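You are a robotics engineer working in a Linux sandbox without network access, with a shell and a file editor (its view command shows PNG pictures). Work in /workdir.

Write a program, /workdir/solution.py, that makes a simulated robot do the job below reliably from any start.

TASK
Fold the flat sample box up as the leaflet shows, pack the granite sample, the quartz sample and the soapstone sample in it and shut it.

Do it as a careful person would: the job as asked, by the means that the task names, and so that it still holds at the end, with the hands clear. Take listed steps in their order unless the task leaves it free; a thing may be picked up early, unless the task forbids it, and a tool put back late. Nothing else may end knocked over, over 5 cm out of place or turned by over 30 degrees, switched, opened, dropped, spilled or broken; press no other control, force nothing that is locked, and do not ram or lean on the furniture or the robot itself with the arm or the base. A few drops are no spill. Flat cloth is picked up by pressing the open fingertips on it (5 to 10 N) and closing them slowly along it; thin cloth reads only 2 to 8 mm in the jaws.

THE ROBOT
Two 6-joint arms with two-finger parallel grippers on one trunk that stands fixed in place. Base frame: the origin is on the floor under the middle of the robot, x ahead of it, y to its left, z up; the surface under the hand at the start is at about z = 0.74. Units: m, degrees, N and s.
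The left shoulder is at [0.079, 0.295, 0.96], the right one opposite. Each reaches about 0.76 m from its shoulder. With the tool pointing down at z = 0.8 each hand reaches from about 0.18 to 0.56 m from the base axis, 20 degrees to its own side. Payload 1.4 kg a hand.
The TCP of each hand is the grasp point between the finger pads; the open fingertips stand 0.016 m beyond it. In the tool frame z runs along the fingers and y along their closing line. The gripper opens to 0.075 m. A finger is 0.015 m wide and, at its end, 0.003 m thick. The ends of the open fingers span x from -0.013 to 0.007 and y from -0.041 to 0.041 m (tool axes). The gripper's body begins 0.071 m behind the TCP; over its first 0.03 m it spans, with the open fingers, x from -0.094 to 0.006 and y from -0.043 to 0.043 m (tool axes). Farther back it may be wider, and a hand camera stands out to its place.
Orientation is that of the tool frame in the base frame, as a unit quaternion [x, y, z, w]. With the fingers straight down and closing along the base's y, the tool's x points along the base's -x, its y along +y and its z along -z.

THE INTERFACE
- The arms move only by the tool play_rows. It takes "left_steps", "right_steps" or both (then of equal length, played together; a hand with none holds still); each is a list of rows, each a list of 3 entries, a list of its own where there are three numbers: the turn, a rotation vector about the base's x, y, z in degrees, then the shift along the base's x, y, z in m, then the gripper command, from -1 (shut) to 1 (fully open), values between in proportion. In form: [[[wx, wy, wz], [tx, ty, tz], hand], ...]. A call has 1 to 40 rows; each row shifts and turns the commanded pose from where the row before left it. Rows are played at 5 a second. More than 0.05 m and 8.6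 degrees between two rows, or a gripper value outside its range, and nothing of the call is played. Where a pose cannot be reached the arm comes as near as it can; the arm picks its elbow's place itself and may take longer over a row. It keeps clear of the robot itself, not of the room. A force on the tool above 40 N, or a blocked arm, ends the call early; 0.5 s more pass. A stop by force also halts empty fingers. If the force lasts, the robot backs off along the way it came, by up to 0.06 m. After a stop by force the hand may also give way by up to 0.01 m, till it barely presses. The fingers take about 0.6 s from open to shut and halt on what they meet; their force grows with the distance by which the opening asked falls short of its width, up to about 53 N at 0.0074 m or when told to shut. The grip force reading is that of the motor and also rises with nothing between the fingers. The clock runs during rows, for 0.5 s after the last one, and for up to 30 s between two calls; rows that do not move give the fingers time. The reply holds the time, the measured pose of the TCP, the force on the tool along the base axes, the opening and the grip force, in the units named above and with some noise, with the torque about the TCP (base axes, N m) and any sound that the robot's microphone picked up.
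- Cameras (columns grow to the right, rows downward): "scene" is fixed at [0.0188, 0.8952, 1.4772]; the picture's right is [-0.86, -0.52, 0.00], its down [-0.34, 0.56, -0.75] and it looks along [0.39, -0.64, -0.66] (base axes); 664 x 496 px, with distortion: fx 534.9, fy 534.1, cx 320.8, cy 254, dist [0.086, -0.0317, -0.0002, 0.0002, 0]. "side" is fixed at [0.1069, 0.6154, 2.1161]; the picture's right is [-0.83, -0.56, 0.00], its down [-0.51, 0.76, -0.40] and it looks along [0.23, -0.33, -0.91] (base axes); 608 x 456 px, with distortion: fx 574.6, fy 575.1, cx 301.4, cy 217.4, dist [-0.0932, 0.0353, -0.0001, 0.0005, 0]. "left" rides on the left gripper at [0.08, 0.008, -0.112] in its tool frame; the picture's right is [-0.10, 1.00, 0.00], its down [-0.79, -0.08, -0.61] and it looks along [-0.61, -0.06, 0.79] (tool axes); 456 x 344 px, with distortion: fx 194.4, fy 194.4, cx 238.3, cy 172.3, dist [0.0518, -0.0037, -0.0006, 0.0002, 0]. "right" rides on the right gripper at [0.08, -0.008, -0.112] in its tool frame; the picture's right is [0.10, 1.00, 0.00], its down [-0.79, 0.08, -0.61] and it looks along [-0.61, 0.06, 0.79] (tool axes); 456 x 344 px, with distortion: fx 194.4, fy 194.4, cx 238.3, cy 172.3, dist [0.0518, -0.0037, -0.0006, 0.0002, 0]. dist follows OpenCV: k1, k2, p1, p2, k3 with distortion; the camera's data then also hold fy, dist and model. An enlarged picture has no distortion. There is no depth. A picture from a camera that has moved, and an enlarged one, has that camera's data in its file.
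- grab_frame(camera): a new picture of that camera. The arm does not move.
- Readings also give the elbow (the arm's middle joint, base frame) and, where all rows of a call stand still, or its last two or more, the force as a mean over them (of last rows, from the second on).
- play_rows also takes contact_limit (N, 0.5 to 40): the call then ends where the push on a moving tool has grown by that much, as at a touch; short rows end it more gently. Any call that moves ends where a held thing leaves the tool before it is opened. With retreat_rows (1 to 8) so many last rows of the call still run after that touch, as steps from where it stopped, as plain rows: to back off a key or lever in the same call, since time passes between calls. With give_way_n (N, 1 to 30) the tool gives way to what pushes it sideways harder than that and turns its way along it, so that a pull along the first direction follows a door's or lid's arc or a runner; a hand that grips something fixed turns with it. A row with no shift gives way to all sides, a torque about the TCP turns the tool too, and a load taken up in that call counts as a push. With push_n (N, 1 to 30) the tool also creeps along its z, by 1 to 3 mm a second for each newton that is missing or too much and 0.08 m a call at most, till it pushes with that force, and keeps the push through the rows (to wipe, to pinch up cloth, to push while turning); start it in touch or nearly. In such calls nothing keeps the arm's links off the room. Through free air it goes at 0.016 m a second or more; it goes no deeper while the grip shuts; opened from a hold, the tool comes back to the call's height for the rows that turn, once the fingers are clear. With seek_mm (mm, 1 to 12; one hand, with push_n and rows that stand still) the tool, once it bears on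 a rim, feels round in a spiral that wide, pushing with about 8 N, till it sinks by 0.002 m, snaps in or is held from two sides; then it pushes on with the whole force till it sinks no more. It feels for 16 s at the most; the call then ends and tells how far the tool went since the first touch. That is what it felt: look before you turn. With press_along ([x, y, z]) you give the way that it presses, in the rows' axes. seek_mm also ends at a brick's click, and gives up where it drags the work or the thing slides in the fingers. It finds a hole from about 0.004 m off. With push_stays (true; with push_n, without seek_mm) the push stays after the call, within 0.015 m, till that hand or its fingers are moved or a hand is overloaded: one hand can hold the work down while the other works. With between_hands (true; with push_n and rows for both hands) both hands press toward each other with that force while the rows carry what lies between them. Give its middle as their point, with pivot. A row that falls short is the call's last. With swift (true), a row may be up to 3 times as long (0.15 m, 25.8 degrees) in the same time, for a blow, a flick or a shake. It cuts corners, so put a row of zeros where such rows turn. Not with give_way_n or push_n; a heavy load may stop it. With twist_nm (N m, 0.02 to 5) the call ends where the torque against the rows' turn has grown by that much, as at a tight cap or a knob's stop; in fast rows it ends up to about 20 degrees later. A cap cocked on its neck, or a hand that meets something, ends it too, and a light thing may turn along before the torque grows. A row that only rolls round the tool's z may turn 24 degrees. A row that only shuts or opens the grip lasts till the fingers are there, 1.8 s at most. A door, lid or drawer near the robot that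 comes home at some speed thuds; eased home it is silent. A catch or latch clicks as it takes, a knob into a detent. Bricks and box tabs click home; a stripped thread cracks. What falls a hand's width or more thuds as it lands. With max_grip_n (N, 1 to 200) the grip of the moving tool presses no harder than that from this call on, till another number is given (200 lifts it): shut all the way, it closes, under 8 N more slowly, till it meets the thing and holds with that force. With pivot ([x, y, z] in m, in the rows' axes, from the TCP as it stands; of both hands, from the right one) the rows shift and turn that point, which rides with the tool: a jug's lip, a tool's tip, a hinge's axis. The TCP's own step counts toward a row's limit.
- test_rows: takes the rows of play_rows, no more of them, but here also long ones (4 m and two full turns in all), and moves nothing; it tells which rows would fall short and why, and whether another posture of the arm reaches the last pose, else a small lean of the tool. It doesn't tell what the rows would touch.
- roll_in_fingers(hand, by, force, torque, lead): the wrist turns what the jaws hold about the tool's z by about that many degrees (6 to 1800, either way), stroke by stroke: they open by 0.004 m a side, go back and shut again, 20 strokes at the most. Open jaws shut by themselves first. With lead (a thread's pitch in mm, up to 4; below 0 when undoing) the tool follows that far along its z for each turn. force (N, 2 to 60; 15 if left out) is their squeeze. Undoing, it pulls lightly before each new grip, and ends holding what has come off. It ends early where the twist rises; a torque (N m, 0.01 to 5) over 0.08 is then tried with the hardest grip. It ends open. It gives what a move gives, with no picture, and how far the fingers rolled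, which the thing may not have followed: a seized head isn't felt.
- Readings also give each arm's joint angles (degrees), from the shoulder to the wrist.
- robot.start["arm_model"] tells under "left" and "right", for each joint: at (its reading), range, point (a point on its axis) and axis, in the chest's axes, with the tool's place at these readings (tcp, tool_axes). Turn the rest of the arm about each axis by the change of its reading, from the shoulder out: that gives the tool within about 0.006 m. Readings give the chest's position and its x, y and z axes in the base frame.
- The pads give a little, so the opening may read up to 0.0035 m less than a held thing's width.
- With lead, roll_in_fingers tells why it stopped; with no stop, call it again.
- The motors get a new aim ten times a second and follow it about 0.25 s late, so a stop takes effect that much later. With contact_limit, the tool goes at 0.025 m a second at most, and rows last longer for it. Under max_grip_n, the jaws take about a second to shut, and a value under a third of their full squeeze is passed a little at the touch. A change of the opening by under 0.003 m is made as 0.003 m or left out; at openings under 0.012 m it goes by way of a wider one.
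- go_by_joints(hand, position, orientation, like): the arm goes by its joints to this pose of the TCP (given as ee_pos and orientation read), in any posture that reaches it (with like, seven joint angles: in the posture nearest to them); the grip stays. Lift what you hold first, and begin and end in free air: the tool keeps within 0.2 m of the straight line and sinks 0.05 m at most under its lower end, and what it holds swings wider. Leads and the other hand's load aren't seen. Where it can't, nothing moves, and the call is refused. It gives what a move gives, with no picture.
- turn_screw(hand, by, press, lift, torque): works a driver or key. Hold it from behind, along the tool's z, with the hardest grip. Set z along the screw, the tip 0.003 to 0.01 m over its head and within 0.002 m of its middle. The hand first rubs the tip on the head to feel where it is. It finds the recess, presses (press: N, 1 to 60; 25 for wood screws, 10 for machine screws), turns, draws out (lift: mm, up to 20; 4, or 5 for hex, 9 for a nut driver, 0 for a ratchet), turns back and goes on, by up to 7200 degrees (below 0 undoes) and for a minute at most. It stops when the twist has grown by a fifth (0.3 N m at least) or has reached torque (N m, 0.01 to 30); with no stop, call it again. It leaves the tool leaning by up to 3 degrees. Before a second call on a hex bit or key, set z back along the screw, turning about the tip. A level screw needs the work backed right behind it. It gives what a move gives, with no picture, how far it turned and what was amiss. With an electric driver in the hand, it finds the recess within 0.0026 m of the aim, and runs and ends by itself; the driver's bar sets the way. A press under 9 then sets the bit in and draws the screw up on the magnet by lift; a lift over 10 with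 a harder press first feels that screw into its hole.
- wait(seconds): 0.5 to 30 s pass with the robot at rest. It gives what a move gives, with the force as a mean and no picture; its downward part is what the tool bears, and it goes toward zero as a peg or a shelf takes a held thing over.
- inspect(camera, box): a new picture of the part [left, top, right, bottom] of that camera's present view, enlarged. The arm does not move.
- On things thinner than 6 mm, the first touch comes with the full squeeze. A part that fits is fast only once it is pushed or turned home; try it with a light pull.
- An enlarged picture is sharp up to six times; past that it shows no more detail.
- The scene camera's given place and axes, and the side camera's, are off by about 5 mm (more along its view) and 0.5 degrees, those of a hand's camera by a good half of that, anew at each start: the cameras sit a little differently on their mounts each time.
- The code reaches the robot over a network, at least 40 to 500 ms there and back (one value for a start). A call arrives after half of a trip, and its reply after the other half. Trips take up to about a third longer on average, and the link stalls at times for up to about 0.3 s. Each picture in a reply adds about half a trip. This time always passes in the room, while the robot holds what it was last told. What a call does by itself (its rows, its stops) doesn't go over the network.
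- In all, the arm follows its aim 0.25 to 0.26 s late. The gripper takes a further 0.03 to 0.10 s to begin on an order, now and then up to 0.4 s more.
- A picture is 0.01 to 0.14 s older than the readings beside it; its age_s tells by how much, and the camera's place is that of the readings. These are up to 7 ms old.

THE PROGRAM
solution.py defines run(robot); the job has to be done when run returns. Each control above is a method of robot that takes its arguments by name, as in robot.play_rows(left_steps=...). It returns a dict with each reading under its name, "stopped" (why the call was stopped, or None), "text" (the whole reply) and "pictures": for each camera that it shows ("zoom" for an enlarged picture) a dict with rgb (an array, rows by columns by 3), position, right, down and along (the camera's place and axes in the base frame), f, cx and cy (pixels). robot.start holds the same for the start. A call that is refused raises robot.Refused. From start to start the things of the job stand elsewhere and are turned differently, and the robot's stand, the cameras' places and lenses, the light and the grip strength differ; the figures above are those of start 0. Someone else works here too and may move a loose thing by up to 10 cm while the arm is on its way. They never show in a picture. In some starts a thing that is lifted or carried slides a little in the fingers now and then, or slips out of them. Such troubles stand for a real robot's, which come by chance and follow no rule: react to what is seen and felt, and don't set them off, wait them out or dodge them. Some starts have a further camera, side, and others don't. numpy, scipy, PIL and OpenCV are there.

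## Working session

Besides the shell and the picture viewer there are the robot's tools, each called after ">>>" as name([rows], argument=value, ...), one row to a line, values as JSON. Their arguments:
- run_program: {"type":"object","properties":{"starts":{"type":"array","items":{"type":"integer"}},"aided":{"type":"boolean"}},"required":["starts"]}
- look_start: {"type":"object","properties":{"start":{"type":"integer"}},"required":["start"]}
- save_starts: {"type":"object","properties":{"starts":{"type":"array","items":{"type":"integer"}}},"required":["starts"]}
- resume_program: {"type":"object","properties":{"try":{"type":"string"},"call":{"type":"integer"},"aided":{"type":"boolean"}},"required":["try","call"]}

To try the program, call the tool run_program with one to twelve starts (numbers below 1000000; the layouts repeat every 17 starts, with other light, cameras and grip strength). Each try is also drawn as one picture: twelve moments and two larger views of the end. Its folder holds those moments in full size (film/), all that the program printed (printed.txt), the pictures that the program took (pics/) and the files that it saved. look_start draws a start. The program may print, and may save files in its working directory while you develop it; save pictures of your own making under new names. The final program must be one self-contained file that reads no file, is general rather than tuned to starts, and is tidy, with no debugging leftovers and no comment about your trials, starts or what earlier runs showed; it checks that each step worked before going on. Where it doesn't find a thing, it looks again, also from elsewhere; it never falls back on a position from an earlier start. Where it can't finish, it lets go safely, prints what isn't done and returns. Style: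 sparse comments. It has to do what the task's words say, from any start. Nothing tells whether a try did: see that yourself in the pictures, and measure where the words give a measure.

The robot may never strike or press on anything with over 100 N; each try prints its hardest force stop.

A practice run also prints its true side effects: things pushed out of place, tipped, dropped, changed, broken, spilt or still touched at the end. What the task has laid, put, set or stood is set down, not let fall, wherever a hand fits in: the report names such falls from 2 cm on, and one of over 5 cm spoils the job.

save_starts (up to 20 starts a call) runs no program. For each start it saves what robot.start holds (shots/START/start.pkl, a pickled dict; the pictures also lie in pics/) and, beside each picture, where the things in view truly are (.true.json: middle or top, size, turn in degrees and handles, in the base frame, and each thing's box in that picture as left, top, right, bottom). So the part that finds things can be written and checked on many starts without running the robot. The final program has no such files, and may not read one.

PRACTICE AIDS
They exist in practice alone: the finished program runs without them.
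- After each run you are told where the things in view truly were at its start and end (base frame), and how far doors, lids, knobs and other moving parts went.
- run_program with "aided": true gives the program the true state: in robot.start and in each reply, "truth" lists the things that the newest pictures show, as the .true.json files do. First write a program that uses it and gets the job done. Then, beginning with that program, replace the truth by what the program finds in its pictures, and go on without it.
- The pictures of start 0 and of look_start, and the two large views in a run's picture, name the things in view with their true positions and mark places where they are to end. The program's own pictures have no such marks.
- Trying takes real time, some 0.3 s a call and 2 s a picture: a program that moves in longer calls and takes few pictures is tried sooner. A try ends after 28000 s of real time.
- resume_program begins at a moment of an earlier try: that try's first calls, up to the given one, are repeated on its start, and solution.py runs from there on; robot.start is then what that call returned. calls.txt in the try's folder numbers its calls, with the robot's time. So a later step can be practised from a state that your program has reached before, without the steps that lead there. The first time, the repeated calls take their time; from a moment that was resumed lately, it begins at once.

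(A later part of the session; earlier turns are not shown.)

```bash
cd /workdir; ./lg 079_start1 200; ./lg 079_start3 200
```

```text
#### 079_start1
locate ['0.75', '0.14']
  stone granite 0.73 err [-1 -0] 0 true [250 13 24] 0
  stone quartz 0.63 err [0 -2] 2 true [241 91 24] 0
  stone soapstone 0.61 err [5 1] 0 true [232 169 24] 0
== checkpoint 0 find the blank (59s) call 21 t 28.8 | 
crease left left (0, 0, 1) 1.00
  slack -3.1 sq 10
  bend left 0->36 #35 tip [-107 4 20] gap 59.7 sq 9 F [-6 -5 23] 38
  look #38 lesc 0.84 [-3 -0 -0] 13/14 sc 77 77 [12] 
    72 72 inset 26.5 true 77
  bend left 13->72 #43 tip [-96 2 24] gap 49.8 sq 0 F [-7 -3 24] 77
  look #46 lesc 0.69 [-3 0 -1] 34/37 sc 79 77 [32] 
    95 95 inset 31.2 true 96
  bend left 34->95 #54 tip [-88 1 23] gap 45.9 sq 0 F [-6 -4 24] 96
  look #57 lesc 0.73 [-3 -0 -1] 45/48 sc 75 76 [44] 
    130 123 inset 31.7 true 124
    151 143 inset 29.4 true 141
    151 147 inset 28.1 true 144
  bend left 45->147 #67 tip [-75 7 16] gap 16.8 sq 6 F [-5 -1 22] 144
  look #70 lesc 0.67 [-3 -1 0] 80/81 sc 67 63 [80] 
crease right left (0, 0, -1) 1.00
  slack -1.8 sq 10
  bend right 0->36 #84 tip [108 4 22] gap 61.1 sq 9 F [8 -3 22] 36
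  look #87 lesc 0.70 [-3 -2 -0] 9/14 sc 37 37 [12] OFF right=-5
  look #89 le 0.80 [-2 -1 -0]   OFF right=-5
  slack -2.9 sq 10
  bend right 9->36 #98 tip [110 11 18] gap 56.1 sq 9 F [7 -2 20] 43
  look #101 lesc 0.73 [-3 -1 0] 15/18 sc 43 43 [20] 
    73 73 inset 26.7 true 78
  bend right 15->73 #109 tip [98 5 27] gap 49.5 sq 1 F [7 -1 23] 78
  look #112 lesc 0.70 [-3 -1 0] 37/39 sc 42 43 [52] 
    130 124 inset 28.6 true 126
    151 144 inset 25.3 true 142
    151 147 inset 24.2 true 145
  bend right 37->147 #122 tip [78 10 17] gap 14.5 sq 7 F [4 -1 24] 145
  look #125 lesc 0.66 [-2 -2 0] 80/82 sc 33 33 [80] 
== checkpoint 1 raise the side walls (271s) call 126 t 258.4 | left=81 lfe=-7 lbe=-7 right=82 rfe=-8 rbe=-8
bench [0.35 0.32 -180.00] 0.52
drag left ('right', 0, 0, 1) 17 17 [0.056 -0.203 78.286]
   relax #127 left [0.4 1.2 -1.5 0.8 0.5 0.3]
ears {'left front ear': 0, 'left back ear': 12, 'right front ear': 0, 'right back ear': 12} 0.80
   relax #137 left [-0.4 1.0 -1.3 0.9 0.5 0.3]
  ear 154 #151 tip [-87 -47 19] gap 18.5 sq 1 F [2 -0 -1] 158 89 79
  released #153 tip [-80 -89 18] gap 41.3 sq 0 F [4 3 1] 90 80 79
  look #156 lesc 0.74 [-1 -3 0] 91/90 sc 17 18 [92] 
   relax #157 left [0.7 0.7 0.8 -0.8 0.2 -0.1]
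  ear 154 #165 tip [-89 54 20] gap 19.8 sq 0 F [5 1 1] 155 86 79
  released #167 tip [-83 91 22] gap 41.6 sq 0 F [3 -1 0] 90 78 79
  look #170 lesc 0.63 [-1 -3 0] 89/89 sc 19 19 [88] 
   relax #171 left [-1.1 0.3 -0.0 -0.0 0.1 -0.3]
  ear 154 #179 tip [79 -37 19] gap 19.8 sq 0 F [-4 -2 -1] 168 78 78
  released #181 tip [88 -91 17] gap 40.9 sq 0 F [1 3 1] 97 78 76
  look #184 lesc 0.58 [-3 -2 0] 87/96 sc 5 10 [4] OFF rfe=-10
   relax #186 left [0.6 0.7 0.7 -1.0 0.4 -0.1]
  look #187 le 0.56 [-10 -2 1]   OFF rfe=-10
  ear 154 #193 tip [88 51 20] gap 19.5 sq 1 F [-3 2 -1] 158 78 80
  released #195 tip [81 93 17] gap 40.9 sq 0 F [1 -1 0] 90 78 79
  look #198 lesc 0.59 [-2 -2 0] 91/90 sc 13 13 [88] OFF rfe=-9
   relax #202 right [-0.5 -0.2 -1.1 0.8 -0.7 -0.4]
== checkpoint 2 fold the ears in (474s) call 202 t 434.8 | left=78 lfe=90 lbe=89 right=79 rfe=96 rbe=90
drag left ('right', 0, 0, 1) 2 2 [0.015 -0.001 -1.842]
   relax #203 left [1.4 -0.2 0.9 -0.9 0.9 -0.0]
  look #204 le 0.43 [-7 -1 2]   OFF rfe=-9
  look #212 lescsi 0.59 [-1 -2 0]   OFF rfe=-9
front (10, -1) ('right', 0.05, 38, 1) 0.90
   relax #213 left [-0.5 1.5 -1.5 0.8 0.4 0.7]
   relax #214 right [0.2 1.5 -1.6 -0.3 -0.5 -0.4]
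  look #215 ri 0.52 [-2 -0 -0]   OFF rfe=-9
  propped #221 tip [68 40 21] gap 55.4 sq 6 F [2 4 23] 78 92
   relax #222 left [0.5 1.8 -1.1 0.8 0.4 -0.2]
  look #223 le 0.73 [-1 -3 0]   OFF rfe=-9
  look #225 le 0.73 [-0 -3 0]   OFF rfe=-9
  lifted #236 tip [1 -105 79] gap 55.4 sq 1 F [-4 -6 -1] 48 10 8
  look #239 lesc 0.66 [-1 -2 0] 20/20 -1/1 -1/1 sc 86 86 [20 0 0] OFF rfe=-9
   #271 play_rows STOP stopped in row 2 (left hand): the held thing left the tool {}
   #272 play_rows STOP stopped in row 20 (left hand): the held thing left the tool {}
   #273 play_rows STOP stopped in row 8 (left hand): the held thing left the tool {}
  squeezed #277 tip [3 -76 18] gap 9.2 sq 56 F [2 -1 8] 90 70 108
   #280 play_rows   {'heard': 'click, click'}
   #280 SOUND heard: click, click
  drawn #280 tip [-1 -79 8] gap 9.2 sq 15 F [-0 -1 24] 90 81 100
  look #285 lesc 0.49 [-2 -1 1] 92/89 88/80 92/99 sc 104 101 [90 90 90] OFF top=8 inner=-7
   relax #290 left [-0.6 0.8 -0.8 0.3 0.4 0.3]
  look #291 le 0.51 [-3 -2 0]   OFF top=7 inner=-8
   landed [0.5 -0.2 -2.2]
  seated #294 tip [0 -71 47] gap 39.9 sq 0 F [-2 -1 36] 90 95 84
  look #298 lesc 0.54 [-2 -2 0] 90/89 88/95 91/84 sc 113 113 [90 90 90] OFF top=-7 inner=7
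== checkpoint 3 fold the front wall (695s) call 298 t 621.1 | front=89 top=95 inner=84 left=90 lfe=90 lbe=88 right=90 rfe=90 rbe=90
berth granite 0.47 (1, -28)
  stone granite 0.79 err [-1 -3] 2 true [-24 447 24] 0
  support 7.5 #305 tip [-22 459 18] gap 66.3 sq 0 F [2 -1 3] 
  down #311 tip [60 15 10] gap 41.6 sq 55 F [-0 1 5] 
  stone granite 0.77 err [-2 -3] 0 true [61 1 13] 0
  look #317 lesc 0.57 [-2 -2 -0]   OFF top=-7 inner=7
relay quartz -0.95 0.94 (1, 0)
   relax #319 right [0.6 1.0 -1.4 0.1 -0.4 -0.3]
  stone quartz 0.66 err [0 -8] 1 true [-101 455 24] 0
  support 7.2 #325 tip [-103 445 14] gap 66.0 sq 0 F [-3 -1 6] 
  down #331 tip [5 239 6] gap 41.6 sq 56 F [0 1 4] 
  stone quartz 0.80 err [-1 -3] 1 true [1 248 13] 0
berth quartz 0.92 (-1, 0)
  stone quartz 0.79 err [-1 -2] 1 true [1 248 13] 0
  support 0.0 #343 tip [-1 250 6] gap 65.7 sq 0 F [0 0 3] 
  down #349 tip [-54 7 6] gap 41.6 sq 56 F [-1 -0 4] 
  stone quartz 0.80 err [2 0] -0 true [-54 3 13] 0
  look #355 lesc 0.49 [-2 -2 0]   OFF top=-7 inner=8
relay soapstone -3.59 0.80 (1, 0)
   relax #356 left [0.1 -0.5 -0.7 0.4 0.2 0.9]
   relax #357 right [0.8 1.4 -1.8 0.3 0.4 1.0]
  stone soapstone 0.75 err [-3 -1] 0 true [-179 461 24] 0
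  support 5.4 #363 tip [-181 464 12] gap 65.7 sq 0 F [-5 -1 5] 
  down #369 tip [-5 242 6] gap 41.6 sq 56 F [1 3 5] 
  stone soapstone 0.80 err [-2 4] 0 true [-1 239 13] 0
berth soapstone 0.93 (1, 0)
   relax #374 right [-0.1 -1.6 1.8 -0.6 0.5 -0.1]
  stone soapstone 0.79 err [-0 2] 0 true [-1 239 13] 0
  support 0.0 #381 tip [-1 239 6] gap 65.7 sq 0 F [0 1 2] 
  down #387 tip [1 7 6] gap 41.6 sq 56 F [-1 -0 5] 
  stone soapstone 0.79 err [-2 1] 0 true [1 5 13] 0
  look #393 lesc 0.54 [-2 -2 0]   OFF top=-7 inner=8
== checkpoint 4 pack the samples (864s) call 393 t 817.3 | front=89 top=95 inner=84 left=90 lfe=90 lbe=88 right=90 rfe=90 rbe=90
crease left wing left (0, 0, 1) 1.00
   relax #394 left [0.0 1.0 -1.2 0.5 0.4 0.1]
  look #395 le 0.91 [-2 -1 0]   OFF top=-7 inner=8
  look #397 le 0.94 [-1 -2 0]   OFF top=-7 inner=8
  slack -0.8 sq 9
  bend left wing 0->18 #402 tip [-86 206 12] gap 47.9 sq 0 F [-3 0 24] 0
  look #405 lesc 0.60 [-2 -2 0] 1/0 sc 45 45 [4] OFF top=-8 inner=8
  look #407 le 0.90 [-2 -2 0]   OFF top=-8 inner=8
  slack -1.8 sq 9
  bend left wing 1->19 #412 tip [-85 208 12] gap 38.9 sq 0 F [-2 -1 23] 0
  look #415 lesc 0.60 [-2 -2 -0] 1/0 sc 45 45 [4] OFF top=-8 inner=9
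  look #417 le 0.93 [-1 -2 -0]   OFF top=-8 inner=9
  slack 1.5 sq 11
  bend left wing 1->19 #422 tip [-71 204 10] gap 20.8 sq 0 F [-1 2 23] 1
  look #425 lesc 0.60 [-2 -3 -0] 2/1 sc 46 45 [4] OFF top=-8 inner=9
  look #427 le 0.90 [-2 -2 0]   OFF top=-8 inner=9
  slack -0.0 sq 12
  bend left wing 2->29 #435 tip [-78 206 12] gap 29.4 sq 0 F [-3 -1 21] 4
  look #438 lesc 0.59 [-2 -2 0] 6/4 sc 41 41 [4] OFF top=-9 inner=9
  look #440 le 0.91 [-2 -2 0]   OFF top=-9 inner=9
  slack -0.9 sq 14
  bend left wing 6->33 #447 tip [-97 206 17] gap 65.7 sq 8 F [-8 -1 22] 30
  look #450 lesc 0.60 [-2 -2 -0] 11/10 sc 37 38 [4] OFF top=-9 inner=10
  look #452 le 0.94 [-2 -3 -0]   OFF top=-9 inner=10
    88 88 inset 35.1 true 80
  bend left wing 11->88 #455 tip [-88 207 26] gap 46.9 sq 0 F [-9 0 20] 80
  look #458 lesc 0.59 [-2 -3 -0] 42/39 sc 41 42 [32] OFF top=-9 inner=10
  look #460 le 0.55 [-1 -2 -0]   OFF top=-9 inner=10
    146 140 inset 31.1 true 143
    167 167 inset 30.9 true 165
    167 167 inset 30.8 true 165
  bend left wing 42->167 #469 tip [-65 205 13] gap 9.6 sq 0 F [-4 -2 23] 165
  look #472 lesc 0.60 [-2 -3 -0] 93/95 sc 33 34 [88] OFF top=-10 inner=10
crease right wing left (0, 0, -1) 0.76
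  look #475 le 0.79 [-3 -2 -0]   OFF top=-10 inner=10
  look #477 le 0.84 [-2 -3 -0]   OFF top=-10 inner=10
  slack -2.1 sq 9
  bend right wing 0->36 #487 tip [94 205 15] gap 63.0 sq 12 F [9 -1 26] 36
  look #490 lesc 0.57 [-2 -2 0] 12/13 sc 39 39 [8] OFF top=-10 inner=11
  look #492 le 0.87 [-2 -2 0]   OFF top=-10 inner=11
    88 88 inset 35.2 true 86
  bend right wing 12->88 #498 tip [81 207 21] gap 46.2 sq 0 F [10 -1 17] 86
  look #501 lesc 0.53 [-2 -3 -0] 40/43 sc 33 33 [36] OFF top=-10 inner=11
  look #503 le 0.38 [-2 -2 0]   OFF top=-10 inner=11
    146 138 inset 33.6 true 135
    167 165 inset 31.5 true 162
    167 168 inset 31.1 true 164
  bend right wing 40->168 #510 tip [65 204 11] gap 8.9 sq 0 F [7 -0 17] 164
  look #513 lesc 0.50 [-2 -3 0] 90/93 sc 31 38 [96] OFF top=-11 inner=11
crease flap left (0.025, 0, -1) 0.93
  look #516 le 0.63 [-2 -3 0]   OFF top=-11 inner=11
  look #518 le 0.71 [-1 -3 0]   OFF top=-11 inner=11
  slack -1.1 sq 14
  bend flap 0->36 #528 tip [20 277 17] gap 64.0 sq 10 F [-1 8 21] 35
  look #531 lesc 0.55 [-2 -2 0] 12/14 sc 33 33 [16] OFF top=-11 inner=11
  look #533 le 0.67 [-1 -2 0]   OFF top=-11 inner=11
    89 89 inset 35.2 true 80
  bend flap 12->89 #539 tip [20 272 23] gap 45.9 sq 0 F [1 8 21] 80
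  look #542 lesc 0.53 [-2 -2 0] 43/39 sc 38 38 [40] OFF top=-11 inner=12
  look #544 le 0.51 [-2 -2 1]   OFF top=-11 inner=12
    102 102 inset 37.0 true 102
  bend flap 43->102 #550 tip [23 261 17] gap 41.9 sq 0 F [1 6 22] 102
  look #553 lesc 0.53 [-2 -2 0] 51/52 sc 40 41 [44] OFF top=-11 inner=12
== checkpoint 5 fold the lid's wings and flap (1239s) call 554 t 1157.3 | front=89 top=95 inner=84 flap=52 left=90 lfe=90 lbe=88 lw=95 right=90 rfe=90 rbe=89 rw=93
swing (0, -15, 1) 0.85
  look #556 le 0.51 [-1 -4 0]   OFF top=-11 inner=12
  swung #564 tip [-4 43 202] gap 2.3 sq 29 F [4 5 -3] 91 10 35
   relax #569 left [-0.3 1.3 -0.9 0.9 -0.3 0.2]
  look #572 lescsi 0.50 [-1 -1 1] 42/41 sc 138 144 [40] OFF top=-11 inner=12 flap=6
== checkpoint 6 raise the lid (1281s) call 572 t 1192.3 | front=89 top=95 inner=84 back=41 flap=52 left=90 lfe=90 lbe=89 lw=95 right=90 rfe=90 rbe=90 rw=93
sweep (0.02, 0, 1) 1.00
  look #574 le 0.44 [-5 -2 0]   OFF top=-11 inner=12 flap=6
   landed [-5.0 -3.7 -1.2]
   landed [5.4 7.0 0.4]
   landed [0.1 2.0 -2.7]
  horn set #591 tip [-0 -76 54] gap 40.3 sq 0 F [2 4 21] 
   relax #592 right [0.2 -0.2 2.5 -3.0 0.6 1.6]
  look #595 rile 0.50 [-4 -1 -0]   OFF top=-11 inner=12 flap=6
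  over #604 tip [21 -12 81] gap 0.0 sq 43 F [6 10 3] 91 67 52 95 93
  horn 32 #605 tip [2 -75 54] gap 40.3 sq 0 F [1 -4 24] 91 67 61
        #605 tip [21 -16 85] gap 0.0 sq 43 F [3 9 5] 
  horn 22 #606 tip [1 -75 52] gap 40.3 sq 0 F [2 -6 22] 91 65 74
        #606 tip [20 -17 90] gap 0.0 sq 44 F [4 13 9] 
  horn 12 #607 tip [1 -76 51] gap 40.3 sq 0 F [2 -6 23] 91 63 85
        #607 tip [20 -16 94] gap 0.0 sq 43 F [2 12 11] 
  horn 4 #608 tip [0 -75 49] gap 40.3 sq 0 F [1 -6 23] 91 66 100
        #608 tip [19 -18 90] gap 0.0 sq 43 F [-1 6 9] 
  horn 4 #609 tip [-0 -75 50] gap 40.3 sq 0 F [2 -6 22] 88 82 104
        #609 tip [17 -19 68] gap 0.0 sq 43 F [3 9 10] 
   #610 play_rows STOP stopped in row 6 (right hand): the force on the tool passed its limit at 40 N {}
  horn 12 #610 tip [1 -74 46] gap 40.3 sq 0 F [-4 -4 1] 87 95 84
        #610 tip [19 -13 41] gap 0.0 sq 43 F [-4 -5 0] 
  horn 22 #611 tip [-1 -76 51] gap 40.3 sq 0 F [4 0 29] 87 95 84
        #611 tip [18 -15 50] gap 0.0 sq 43 F [0 2 10] 
  horn 28 #612 tip [-0 -77 51] gap 40.3 sq 0 F [2 1 29] 87 95 84
        #612 tip [19 -13 45] gap 0.0 sq 43 F [3 5 3] 
  horn off #614 tip [20 -14 45] gap 0.0 sq 43 F [3 5 3] 87 95 84
   relax #621 right [0.0 1.2 -0.8 1.0 -1.0 -0.3]
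   relax #623 left [-0.0 1.6 -2.2 2.3 -0.1 -0.2]
  look #626 lescsi 0.56 [-1 -2 0]   OFF top=-11 inner=12
  covers [1.00 1.00 1.00] 89 94
   relax #627 left [0.3 1.7 -1.2 1.2 -0.4 0.7]
== checkpoint 7 shut the lid (1395s) call 627 t 1305.9 | front=89 top=95 inner=85 back=87 lid=95 flap=84 left=90 lfe=90 lbe=91 lw=94 right=90 rfe=90 rbe=89 rw=92
end front=89 top=95 inner=85 back=87 lid=95 flap=84 left=90 lfe=90 lbe=91 lw=94 right=90 rfe=90 rbe=89 rw=92
#### 079_start3
locate ['0.16', '0.70']
  stone granite 0.64 err [-4 -0] -0 true [183 82 24] 0
  stone quartz 0.62 err [-3 -2] -1 true [260 96 24] 0
  stone soapstone 0.61 err [-2 -1] -1 true [337 111 24] 0
== checkpoint 0 find the blank (62s) call 21 t 20.4 | 
crease left left (0, 0, 1) 1.00
  slack -0.5 sq 16
  bend left 0->36 #35 tip [-104 6 17] gap 61.0 sq 10 F [-7 -1 22] 38
  look #38 lesc 0.74 [-1 -4 -1] 12/14 sc 79 79 [12] 
    71 71 inset 26.4 true 73
  bend left 12->71 #43 tip [-97 3 22] gap 50.5 sq 0 F [-7 -3 22] 73
  look #46 lesc 0.71 [-1 -4 -1] 31/34 sc 84 81 [32] 
    92 92 inset 30.2 true 90
  bend left 31->92 #54 tip [-90 8 20] gap 44.6 sq 0 F [-8 -2 23] 90
  look #57 lesc 0.69 [-1 -4 -1] 40/44 sc 82 93 [40] 
    130 126 inset 30.7 true 126
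    151 143 inset 27.8 true 140
    151 147 inset 26.7 true 143
  bend left 40->147 #64 tip [-76 3 13] gap 15.9 sq 7 F [-5 1 21] 143
  look #67 lesc 0.66 [-1 -4 -1] 77/80 sc 61 66 [80] 
    138 135 inset 45.1 true 133
    158 153 inset 40.9 true 148
    158 156 inset 39.6 true 150
  bend left 77->156 #74 tip [-64 3 14] gap 19.2 sq 8 F [-4 -0 21] 150
  look #77 lesc 0.63 [-1 -5 -1] 85/86 sc 61 70 [88] 
crease right left (0, 0, -1) 1.00
  slack -0.8 sq 9
  bend right 0->36 #92 tip [106 3 19] gap 60.2 sq 10 F [7 1 20] 35
  look #95 lesc 0.68 [-1 -4 -0] 13/13 sc 58 57 [12] 
    72 72 inset 26.5 true 70
  bend right 13->72 #103 tip [99 4 24] gap 50.8 sq 0 F [7 1 22] 70
  look #106 lesc 0.59 [-1 -5 -0] 35/32 sc 50 51 [48] 
    130 122 inset 25.8 true 117
    151 148 inset 24.8 true 135
    151 148 inset 25.1 true 135
  bend right 35->148 #116 tip [77 8 13] gap 14.6 sq 3 F [6 0 22] 135
  look #119 lesc 0.61 [-1 -5 -0] 75/75 sc 62 63 [72] OFF rbe=-8
  look #121 le 0.70 [-2 -6 -0]   OFF rbe=-8
    140 138 inset 43.9 true 136
    161 153 inset 37.7 true 146
    161 157 inset 35.8 true 149
  bend right 75->157 #129 tip [67 7 15] gap 16.5 sq 8 F [4 1 21] 149
  look #132 lesc 0.64 [-1 -5 -0] 83/85 sc 60 60 [80] 
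== checkpoint 1 raise the side walls (261s) call 133 t 227.0 | left=86 lfe=-13 lbe=-13 right=85 rfe=-10 rbe=-10
bench [0.37 0.36 -180.00] -0.01
drag left ('left', 0, 0, -1) 16 16 [0.032 -0.170 75.652]
ears {'left front ear': 0, 'left back ear': 12, 'right front ear': 0, 'right back ear': 12} 0.79
   relax #149 left [0.2 1.2 -1.1 -0.0 0.4 0.3]
  ear 154 #155 tip [-87 -48 18] gap 19.7 sq 1 F [-2 -2 -2] 157 86 85
  released #157 tip [-78 -87 17] gap 40.8 sq 0 F [4 3 1] 89 83 85
  look #160 lesc 0.60 [-2 -6 0] 88/89 sc 19 19 [88] 
  ear 154 #167 tip [-89 55 20] gap 17.5 sq 1 F [4 2 1] 156 88 85
  released #169 tip [-82 94 16] gap 41.0 sq 0 F [4 -1 1] 87 82 85
  look #172 lesc 0.50 [-2 -7 0] 88/87 sc 18 19 [84] 
  ear 154 #180 tip [78 -37 20] gap 20.0 sq 0 F [-2 -4 -1] 168 82 80
  released #182 tip [86 -89 18] gap 41.3 sq 0 F [1 3 0] 97 82 78
  look #185 lesc 0.49 [-4 -6 -0] 94/96 sc 12 16 [4] 
  look #188 le 0.50 [-8 -3 1]   
  ear 154 #194 tip [88 52 20] gap 19.7 sq 0 F [-2 2 -1] 156 82 83
  released #196 tip [81 95 19] gap 41.6 sq 0 F [-3 0 -1] 88 82 81
  look #199 lesc 0.52 [-2 -7 -1] 89/88 sc 23 23 [88] 
== checkpoint 2 fold the ears in (448s) call 203 t 381.9 | top=1 inner=1 left=82 lfe=89 lbe=87 right=81 rfe=96 rbe=88
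drag left ('left', 0, 0, 1) 2 2 [0.015 -0.007 -2.729]
front (10, -1) ('right', 0.06, 43, 1) 0.48
   relax #214 left [-0.5 -0.5 0.1 0.5 -0.5 -0.7]
   relax #215 right [0.2 1.5 -2.0 0.5 -0.2 -0.4]
  propped #222 tip [68 51 24] gap 54.5 sq 0 F [2 2 23] 86 89
   relax #223 left [0.0 0.9 -1.1 0.3 -0.7 -0.8]
  lifted #237 tip [-1 -105 80] gap 55.4 sq 1 F [-2 -5 -0] 47 10 9
  look #240 lesc 0.65 [-2 -4 0] 20/19 -1/1 -1/1 sc 63 63 [20 0 0] 
   #270 play_rows STOP stopped in row 2 (left hand): the held thing left the tool {}
   #271 play_rows STOP stopped in row 15 (left hand): the held thing left the tool {}
  squeezed #276 tip [1 -74 16] gap 15.1 sq 52 F [4 2 6] 88 80 87
  squeezed #284 tip [0 -78 8] gap 8.4 sq 59 F [-2 1 0] 90 70 110
   #287 play_rows   {'heard': 'click, click'}
   #287 SOUND heard: click, click
  drawn #287 tip [-5 -80 6] gap 9.2 sq 10 F [-0 -2 21] 90 81 100
  look #292 lesc 0.45 [-2 -3 0] 93/89 87/81 92/98 sc 118 112 [90 90 90] OFF top=6 inner=-6 lfe=-6
   relax #296 right [1.5 -1.4 -0.1 0.0 1.2 1.3]
  look #298 le 0.55 [-3 -1 -0]   OFF top=5 inner=-8 lfe=-6 rbe=8
   landed [3.2 2.0 -1.1]
  seated #304 tip [-4 -75 45] gap 40.0 sq 0 F [-3 -3 34] 91 94 85
  look #308 lesc 0.50 [-3 -3 -0] 90/89 87/94 91/85 sc 154 154 [90 90 90] OFF top=-6 inner=6 rbe=8
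== checkpoint 3 fold the front wall (625s) call 308 t 537.1 | front=89 top=94 inner=85 left=90 lfe=90 lbe=87 right=90 rfe=90 rbe=81
berth granite 0.73 (1, -10)
   relax #309 left [0.3 1.5 -1.7 0.7 0.2 -0.4]
  stone granite 0.80 err [-1 -3] 0 true [-68 369 24] 0
  support 7.1 #313 tip [-78 370 15] gap 66.2 sq 0 F [1 0 5] 
  down #319 tip [59 17 6] gap 41.6 sq 59 F [-1 1 3] 
  stone granite 0.75 err [-1 -3] -1 true [60 -1 13] 0
  look #325 lesc 0.53 [-3 -5 -0]   OFF top=-7 inner=7 rbe=8
berth quartz 0.33 (1, -20)
  stone quartz 0.80 err [-2 -6] -1 true [-64 447 24] 0
  support 8.7 #332 tip [-76 453 18] gap 65.6 sq 0 F [-1 1 2] 
  down #338 tip [-51 18 9] gap 41.8 sq 58 F [1 -1 4] 
  stone quartz 0.77 err [-3 -3] -0 true [-52 2 13] 0
  look #344 lesc 0.46 [-2 -5 -0]   OFF top=-8 inner=7 rbe=8
relay soapstone -0.97 0.72 (1, 10)
   relax #346 right [0.9 -0.7 -0.3 -1.2 0.5 0.7]
  stone soapstone 0.74 err [-0 -1] 1 true [-59 525 24] 0
  support 5.7 #352 tip [-56 527 14] gap 65.9 sq 0 F [5 2 5] 
  down #358 tip [4 238 5] gap 41.6 sq 59 F [-2 -1 5] 
  stone soapstone 0.79 err [-2 2] -0 true [2 240 13] 0
berth soapstone 0.93 (1, 0)
   relax #364 left [0.4 1.0 0.8 -0.5 0.8 -0.4]
  stone soapstone 0.80 err [-2 -2] -0 true [2 240 13] 0
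  support 0.0 #369 tip [4 242 3] gap 65.9 sq 0 F [-2 1 1] 
  down #375 tip [4 10 4] gap 41.6 sq 59 F [1 1 4] 
  stone soapstone 0.80 err [-2 -3] 0 true [3 8 13] 0
  look #381 lesc 0.54 [-1 -4 -0]   OFF top=-8 inner=8 rbe=8
== checkpoint 4 pack the samples (738s) call 381 t 665.3 | front=89 top=94 inner=85 left=90 lfe=90 lbe=87 right=90 rfe=90 rbe=81
crease left wing left (0, 0, 1) 1.00
   relax #382 left [0.3 0.4 0.5 -0.6 1.0 0.4]
  look #383 le 0.79 [-1 -4 0]   OFF top=-8 inner=8 rbe=8
  look #385 le 0.72 [-1 -4 -0]   OFF top=-8 inner=8 rbe=8
  slack 1.1 sq 12
  bend left wing 0->36 #393 tip [-77 209 11] gap 34.0 sq 0 F [-6 1 20] 9
  look #396 lesc 0.56 [-2 -4 0] 10/9 sc 44 44 [4] OFF top=-9 inner=8 rbe=8
  look #398 le 0.72 [-1 -3 0]   OFF top=-9 inner=8 rbe=8
    86 86 inset 35.1 true 71
  bend left wing 10->86 #401 tip [-86 214 23] gap 46.2 sq 2 F [-9 1 15] 71
  look #404 lesc 0.52 [-2 -4 -0] 38/35 sc 57 57 [32] OFF top=-9 inner=9 lfe=-5 rbe=8
  look #406 le 0.57 [-1 -3 0]   OFF top=-9 inner=9 lfe=-5 rbe=8
    146 143 inset 33.3 true 142
    167 166 inset 31.7 true 164
    167 169 inset 30.8 true 167
  bend left wing 38->169 #413 tip [-65 213 10] gap 8.4 sq 0 F [-6 0 20] 167
  look #416 lesc 0.57 [-1 -4 -0] 91/93 sc 40 41 [84] OFF top=-9 inner=9 lfe=-5 rbe=8
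crease right wing left (0, 0, -1) 0.84
  look #419 le 0.68 [-3 -4 0]   OFF top=-9 inner=9 lfe=-5 rbe=8
  look #421 le 0.49 [-3 -5 0]   OFF top=-9 inner=9 lfe=-5 rbe=8
  slack -2.4 sq 17
  bend right wing 0->36 #429 tip [90 204 14] gap 62.1 sq 10 F [8 -2 22] 37
  look #432 lesc 0.56 [-2 -4 -0] 17/14 sc 36 37 [8] OFF top=-10 inner=9 lfe=-5 rbe=8
  look #434 le 0.50 [-1 -5 -0]   OFF top=-10 inner=9 lfe=-5 rbe=8
    94 94 inset 35.6 true 76
  bend right wing 17->94 #439 tip [85 203 20] gap 45.1 sq 0 F [9 -2 16] 76
  look #442 lesc 0.49 [-2 -6 0] 35/37 sc 40 40 [36] OFF top=-10 inner=9 lfe=-6 rbe=7
  look #444 le 0.45 [-6 -7 1]   OFF top=-10 inner=9 lfe=-6 rbe=7
    146 141 inset 33.6 true 136
    167 166 inset 31.3 true 162
    167 166 inset 31.3 true 162
  bend right wing 35->166 #451 tip [65 204 10] gap 10.3 sq 0 F [7 -0 19] 162
  look #454 lesc 0.54 [-3 -5 0] 94/90 sc 43 45 [92] OFF top=-10 inner=10 lfe=-6 rbe=7
crease flap left (0.025, 0, -1) 0.93
  look #457 le 0.66 [-4 -5 1]   OFF top=-10 inner=10 lfe=-6 rbe=7
  look #459 le 0.76 [-3 -5 0]   OFF top=-10 inner=10 lfe=-6 rbe=7
  slack -0.8 sq 9
  bend flap 0->36 #467 tip [23 279 16] gap 62.1 sq 10 F [-1 7 20] 35
  look #470 lesc 0.60 [-2 -5 0] 12/14 sc 38 38 [12] OFF top=-10 inner=10 lfe=-6 rbe=7
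  look #472 le 0.77 [-2 -5 0]   OFF top=-10 inner=10 lfe=-6 rbe=7
    89 89 inset 35.2 true 80
  bend flap 12->89 #478 tip [24 271 21] gap 45.6 sq 0 F [-1 8 20] 80
  look #481 lesc 0.57 [-2 -5 0] 43/38 sc 50 50 [48] OFF top=-11 inner=10 flap=5 lfe=-6 rbe=7
  look #483 le 0.56 [-3 -6 1]   OFF top=-11 inner=10 lfe=-6 rbe=7
    102 102 inset 37.0 true 97
  bend flap 43->102 #489 tip [22 265 16] gap 40.2 sq 0 F [-0 8 20] 97
  look #492 lesc 0.58 [-2 -5 0] 48/48 sc 49 49 [40] OFF top=-11 inner=10 lfe=-6 rbe=7
== checkpoint 5 fold the lid's wings and flap (967s) call 493 t 865.4 | front=89 top=94 inner=85 flap=48 left=90 lfe=90 lbe=87 lw=93 right=90 rfe=90 rbe=81 rw=90
swing (0, -15, 1) 0.85
  look #495 le 0.46 [-2 -7 0]   OFF top=-11 inner=10 lfe=-6 rbe=7
  swung #503 tip [-2 43 200] gap 2.4 sq 31 F [2 4 -4] 90 11 34
   relax #508 left [-0.5 1.7 -0.2 0.3 -0.5 -0.5]
  look #511 lescsi 0.57 [-2 -5 -0] 43/40 sc 168 150 [44] OFF top=-11 inner=10 flap=11 lfe=-6
== checkpoint 6 raise the lid (1012s) call 511 t 898.8 | front=89 top=94 inner=85 back=40 lid=3 flap=47 left=90 lfe=90 lbe=87 lw=93 right=90 rfe=90 rbe=88 rw=90
sweep (0.04, -15, 1) 0.75
   relax #512 left [-0.6 1.3 -0.1 -0.2 0.3 -1.1]
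  look #513 le 0.51 [-2 -3 -0]   OFF top=-11 inner=10 flap=11 lfe=-6
   landed [-2.0 -5.4 0.1]
   landed [2.3 3.2 0.4]
   landed [2.6 4.6 1.7]
  horn set #531 tip [-2 -74 57] gap 40.2 sq 0 F [-3 -5 -4] 
   relax #532 right [0.6 -0.9 1.0 -0.2 1.4 1.1]
  look #535 rile 0.50 [-2 -3 -0]   OFF top=-11 inner=10 flap=11 lfe=-6
  over #544 tip [40 -12 78] gap 0.0 sq 45 F [4 10 2] 91 70 47 93 90
  horn 32 #545 tip [-5 -84 48] gap 40.2 sq 0 F [-2 -8 22] 91 71 52
        #545 tip [39 -17 80] gap 0.0 sq 46 F [3 9 5] 
  horn 22 #546 tip [-4 -83 47] gap 40.2 sq 0 F [-2 -9 22] 91 68 63
        #546 tip [38 -20 87] gap 0.0 sq 45 F [2 10 8] 
  horn 12 #547 tip [-5 -85 47] gap 40.2 sq 0 F [-3 -10 23] 91 66 75
        #547 tip [38 -20 93] gap 0.0 sq 45 F [-1 10 11] 
  horn 4 #548 tip [-5 -84 47] gap 40.2 sq 0 F [-3 -8 23] 91 68 86
        #548 tip [37 -21 91] gap 0.0 sq 45 F [3 13 12] 
  horn 4 #549 tip [-5 -83 47] gap 40.2 sq 0 F [-3 -9 22] 91 76 92
        #549 tip [36 -22 77] gap 0.0 sq 45 F [1 7 12] 
  horn 12 #550 tip [-3 -83 47] gap 40.2 sq 0 F [1 -3 25] 91 76 92
        #550 tip [36 -24 80] gap 0.0 sq 45 F [4 13 14] 
  horn 22 #551 tip [-2 -82 47] gap 40.2 sq 0 F [-0 -1 24] 91 76 91
        #551 tip [36 -24 81] gap 0.0 sq 46 F [1 7 14] 
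  horn 28 #552 tip [-2 -82 47] gap 40.2 sq 0 F [1 -0 25] 91 76 90
        #552 tip [35 -24 75] gap 0.0 sq 45 F [3 9 7] 
TROUBLE the flap does not go in
   at #554 front=90 top=94 inner=86 back=59 lid=51 flap=51 left=90 lfe=90 lbe=87 lw=93 right=90 rfe=90 rbe=88 rw=90
   relax #558 right [0.2 -1.4 3.1 -1.9 1.4 0.6]
   relax #562 left [0.6 5.0 -19.4 22.1 -3.4 2.7]
   relax #563 left [1.3 2.8 -2.3 1.0 -0.6 1.9]
locate ['0.58']
  look #584 rileleleleleleririscsi 0.60 [-2 -5 -0]   OFF top=-6 inner=16 lfe=-7 right=6
  stone granite 0.48 err [-1 -5] 0 true [58 -1 13] 0
  stone quartz 0.45 err [-3 -3] -0 true [-52 2 13] 0
  stone soapstone 0.48 err [-2 -3] -1 true [3 7 13] 0
sweep (0.04, -15, 1) 0.69
   relax #585 left [0.2 2.5 -1.7 0.9 -1.7 -0.0]
  look #586 le 0.53 [-2 -4 -0]   OFF top=-6 inner=16 lfe=-7 right=6
   landed [3.5 11.0 6.9]
   landed [-1.7 -6.7 -0.1]
   landed [0.5 -1.4 -1.3]
  horn set #601 tip [-0 -73 53] gap 40.0 sq 0 F [0 3 19] 
   relax #602 right [0.7 0.8 0.2 -0.8 0.8 1.0]
  look #605 rile 0.56 [-1 -2 -0]   OFF top=-6 inner=16 lfe=-7 right=6 rw=5
  over #614 tip [36 -8 80] gap 0.0 sq 39 F [4 11 3] 90 68 51 93 90
  horn 32 #615 tip [3 -67 51] gap 40.0 sq 0 F [-1 -5 22] 90 66 61
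        #615 tip [34 -14 89] gap 0.0 sq 38 F [5 14 5] 
  horn 22 #616 tip [3 -68 48] gap 40.0 sq 0 F [-2 -6 21] 91 62 76
        #616 tip [33 -13 95] gap 0.0 sq 38 F [2 14 10] 
  horn 12 #617 tip [2 -68 46] gap 39.7 sq 0 F [0 -6 20] 91 63 98
        #617 tip [33 -14 96] gap 0.0 sq 38 F [2 11 9] 
  horn 4 #618 tip [3 -68 44] gap 40.0 sq 0 F [-1 -6 20] 89 69 110
        #618 tip [32 -16 89] gap 0.0 sq 38 F [2 8 9] 
  horn 4 #619 tip [3 -67 44] gap 40.0 sq 0 F [0 -5 18] 85 79 112
        #619 tip [33 -15 80] gap 0.0 sq 38 F [1 8 12] 
  horn 4 #620 tip [3 -68 44] gap 40.0 sq 0 F [-1 -7 20] 85 79 112
        #620 tip [33 -16 83] gap 0.0 sq 38 F [2 10 14] 
  horn 4 #621 tip [3 -67 44] gap 40.0 sq 0 F [-0 -6 19] 85 79 112
        #621 tip [33 -16 83] gap 0.0 sq 39 F [4 13 15] 
  horn 4 #622 tip [3 -67 44] gap 40.0 sq 0 F [0 -7 19] 85 79 112
        #622 tip [33 -16 83] gap 0.0 sq 38 F [1 7 14] 
  horn 4 #623 tip [3 -67 44] gap 40.0 sq 0 F [-1 -6 19] 85 79 112
        #623 tip [33 -16 83] gap 0.0 sq 38 F [2 8 14] 
  horn 12 #624 tip [1 -66 45] gap 40.0 sq 0 F [2 1 21] 86 81 116
        #624 tip [32 -17 76] gap 0.0 sq 38 F [1 6 13] 
  horn 22 #625 tip [3 -67 47] gap 39.7 sq 0 F [3 2 22] 87 84 123
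        #625 tip [33 -17 70] gap 0.0 sq 38 F [2 6 12] 
  horn 28 #626 tip [3 -66 48] gap 40.0 sq 0 F [-1 2 23] 86 85 123
        #626 tip [33 -16 64] gap 0.0 sq 38 F [1 7 5] 
  horn off #628 tip [42 -12 45] gap 0.0 sq 39 F [2 6 4] 88 95 85
   relax #636 right [-0.1 -0.3 1.7 -1.3 0.4 -0.0]
  look #641 lescsi 0.52 [-2 -6 -0]   OFF top=-7 inner=17 lfe=-7 right=6
  covers [1.00 1.00] 86 97
   relax #642 left [-0.6 0.2 0.3 0.1 -0.4 -0.4]
== checkpoint 7 shut the lid (1250s) call 642 t 1121.0 | front=89 top=95 inner=84 back=87 lid=95 flap=84 left=90 lfe=90 lbe=89 lw=92 right=90 rfe=90 rbe=89 rw=90
end front=89 top=95 inner=84 back=87 lid=95 flap=84 left=90 lfe=90 lbe=89 lw=92 right=90 rfe=90 rbe=89 rw=90
```

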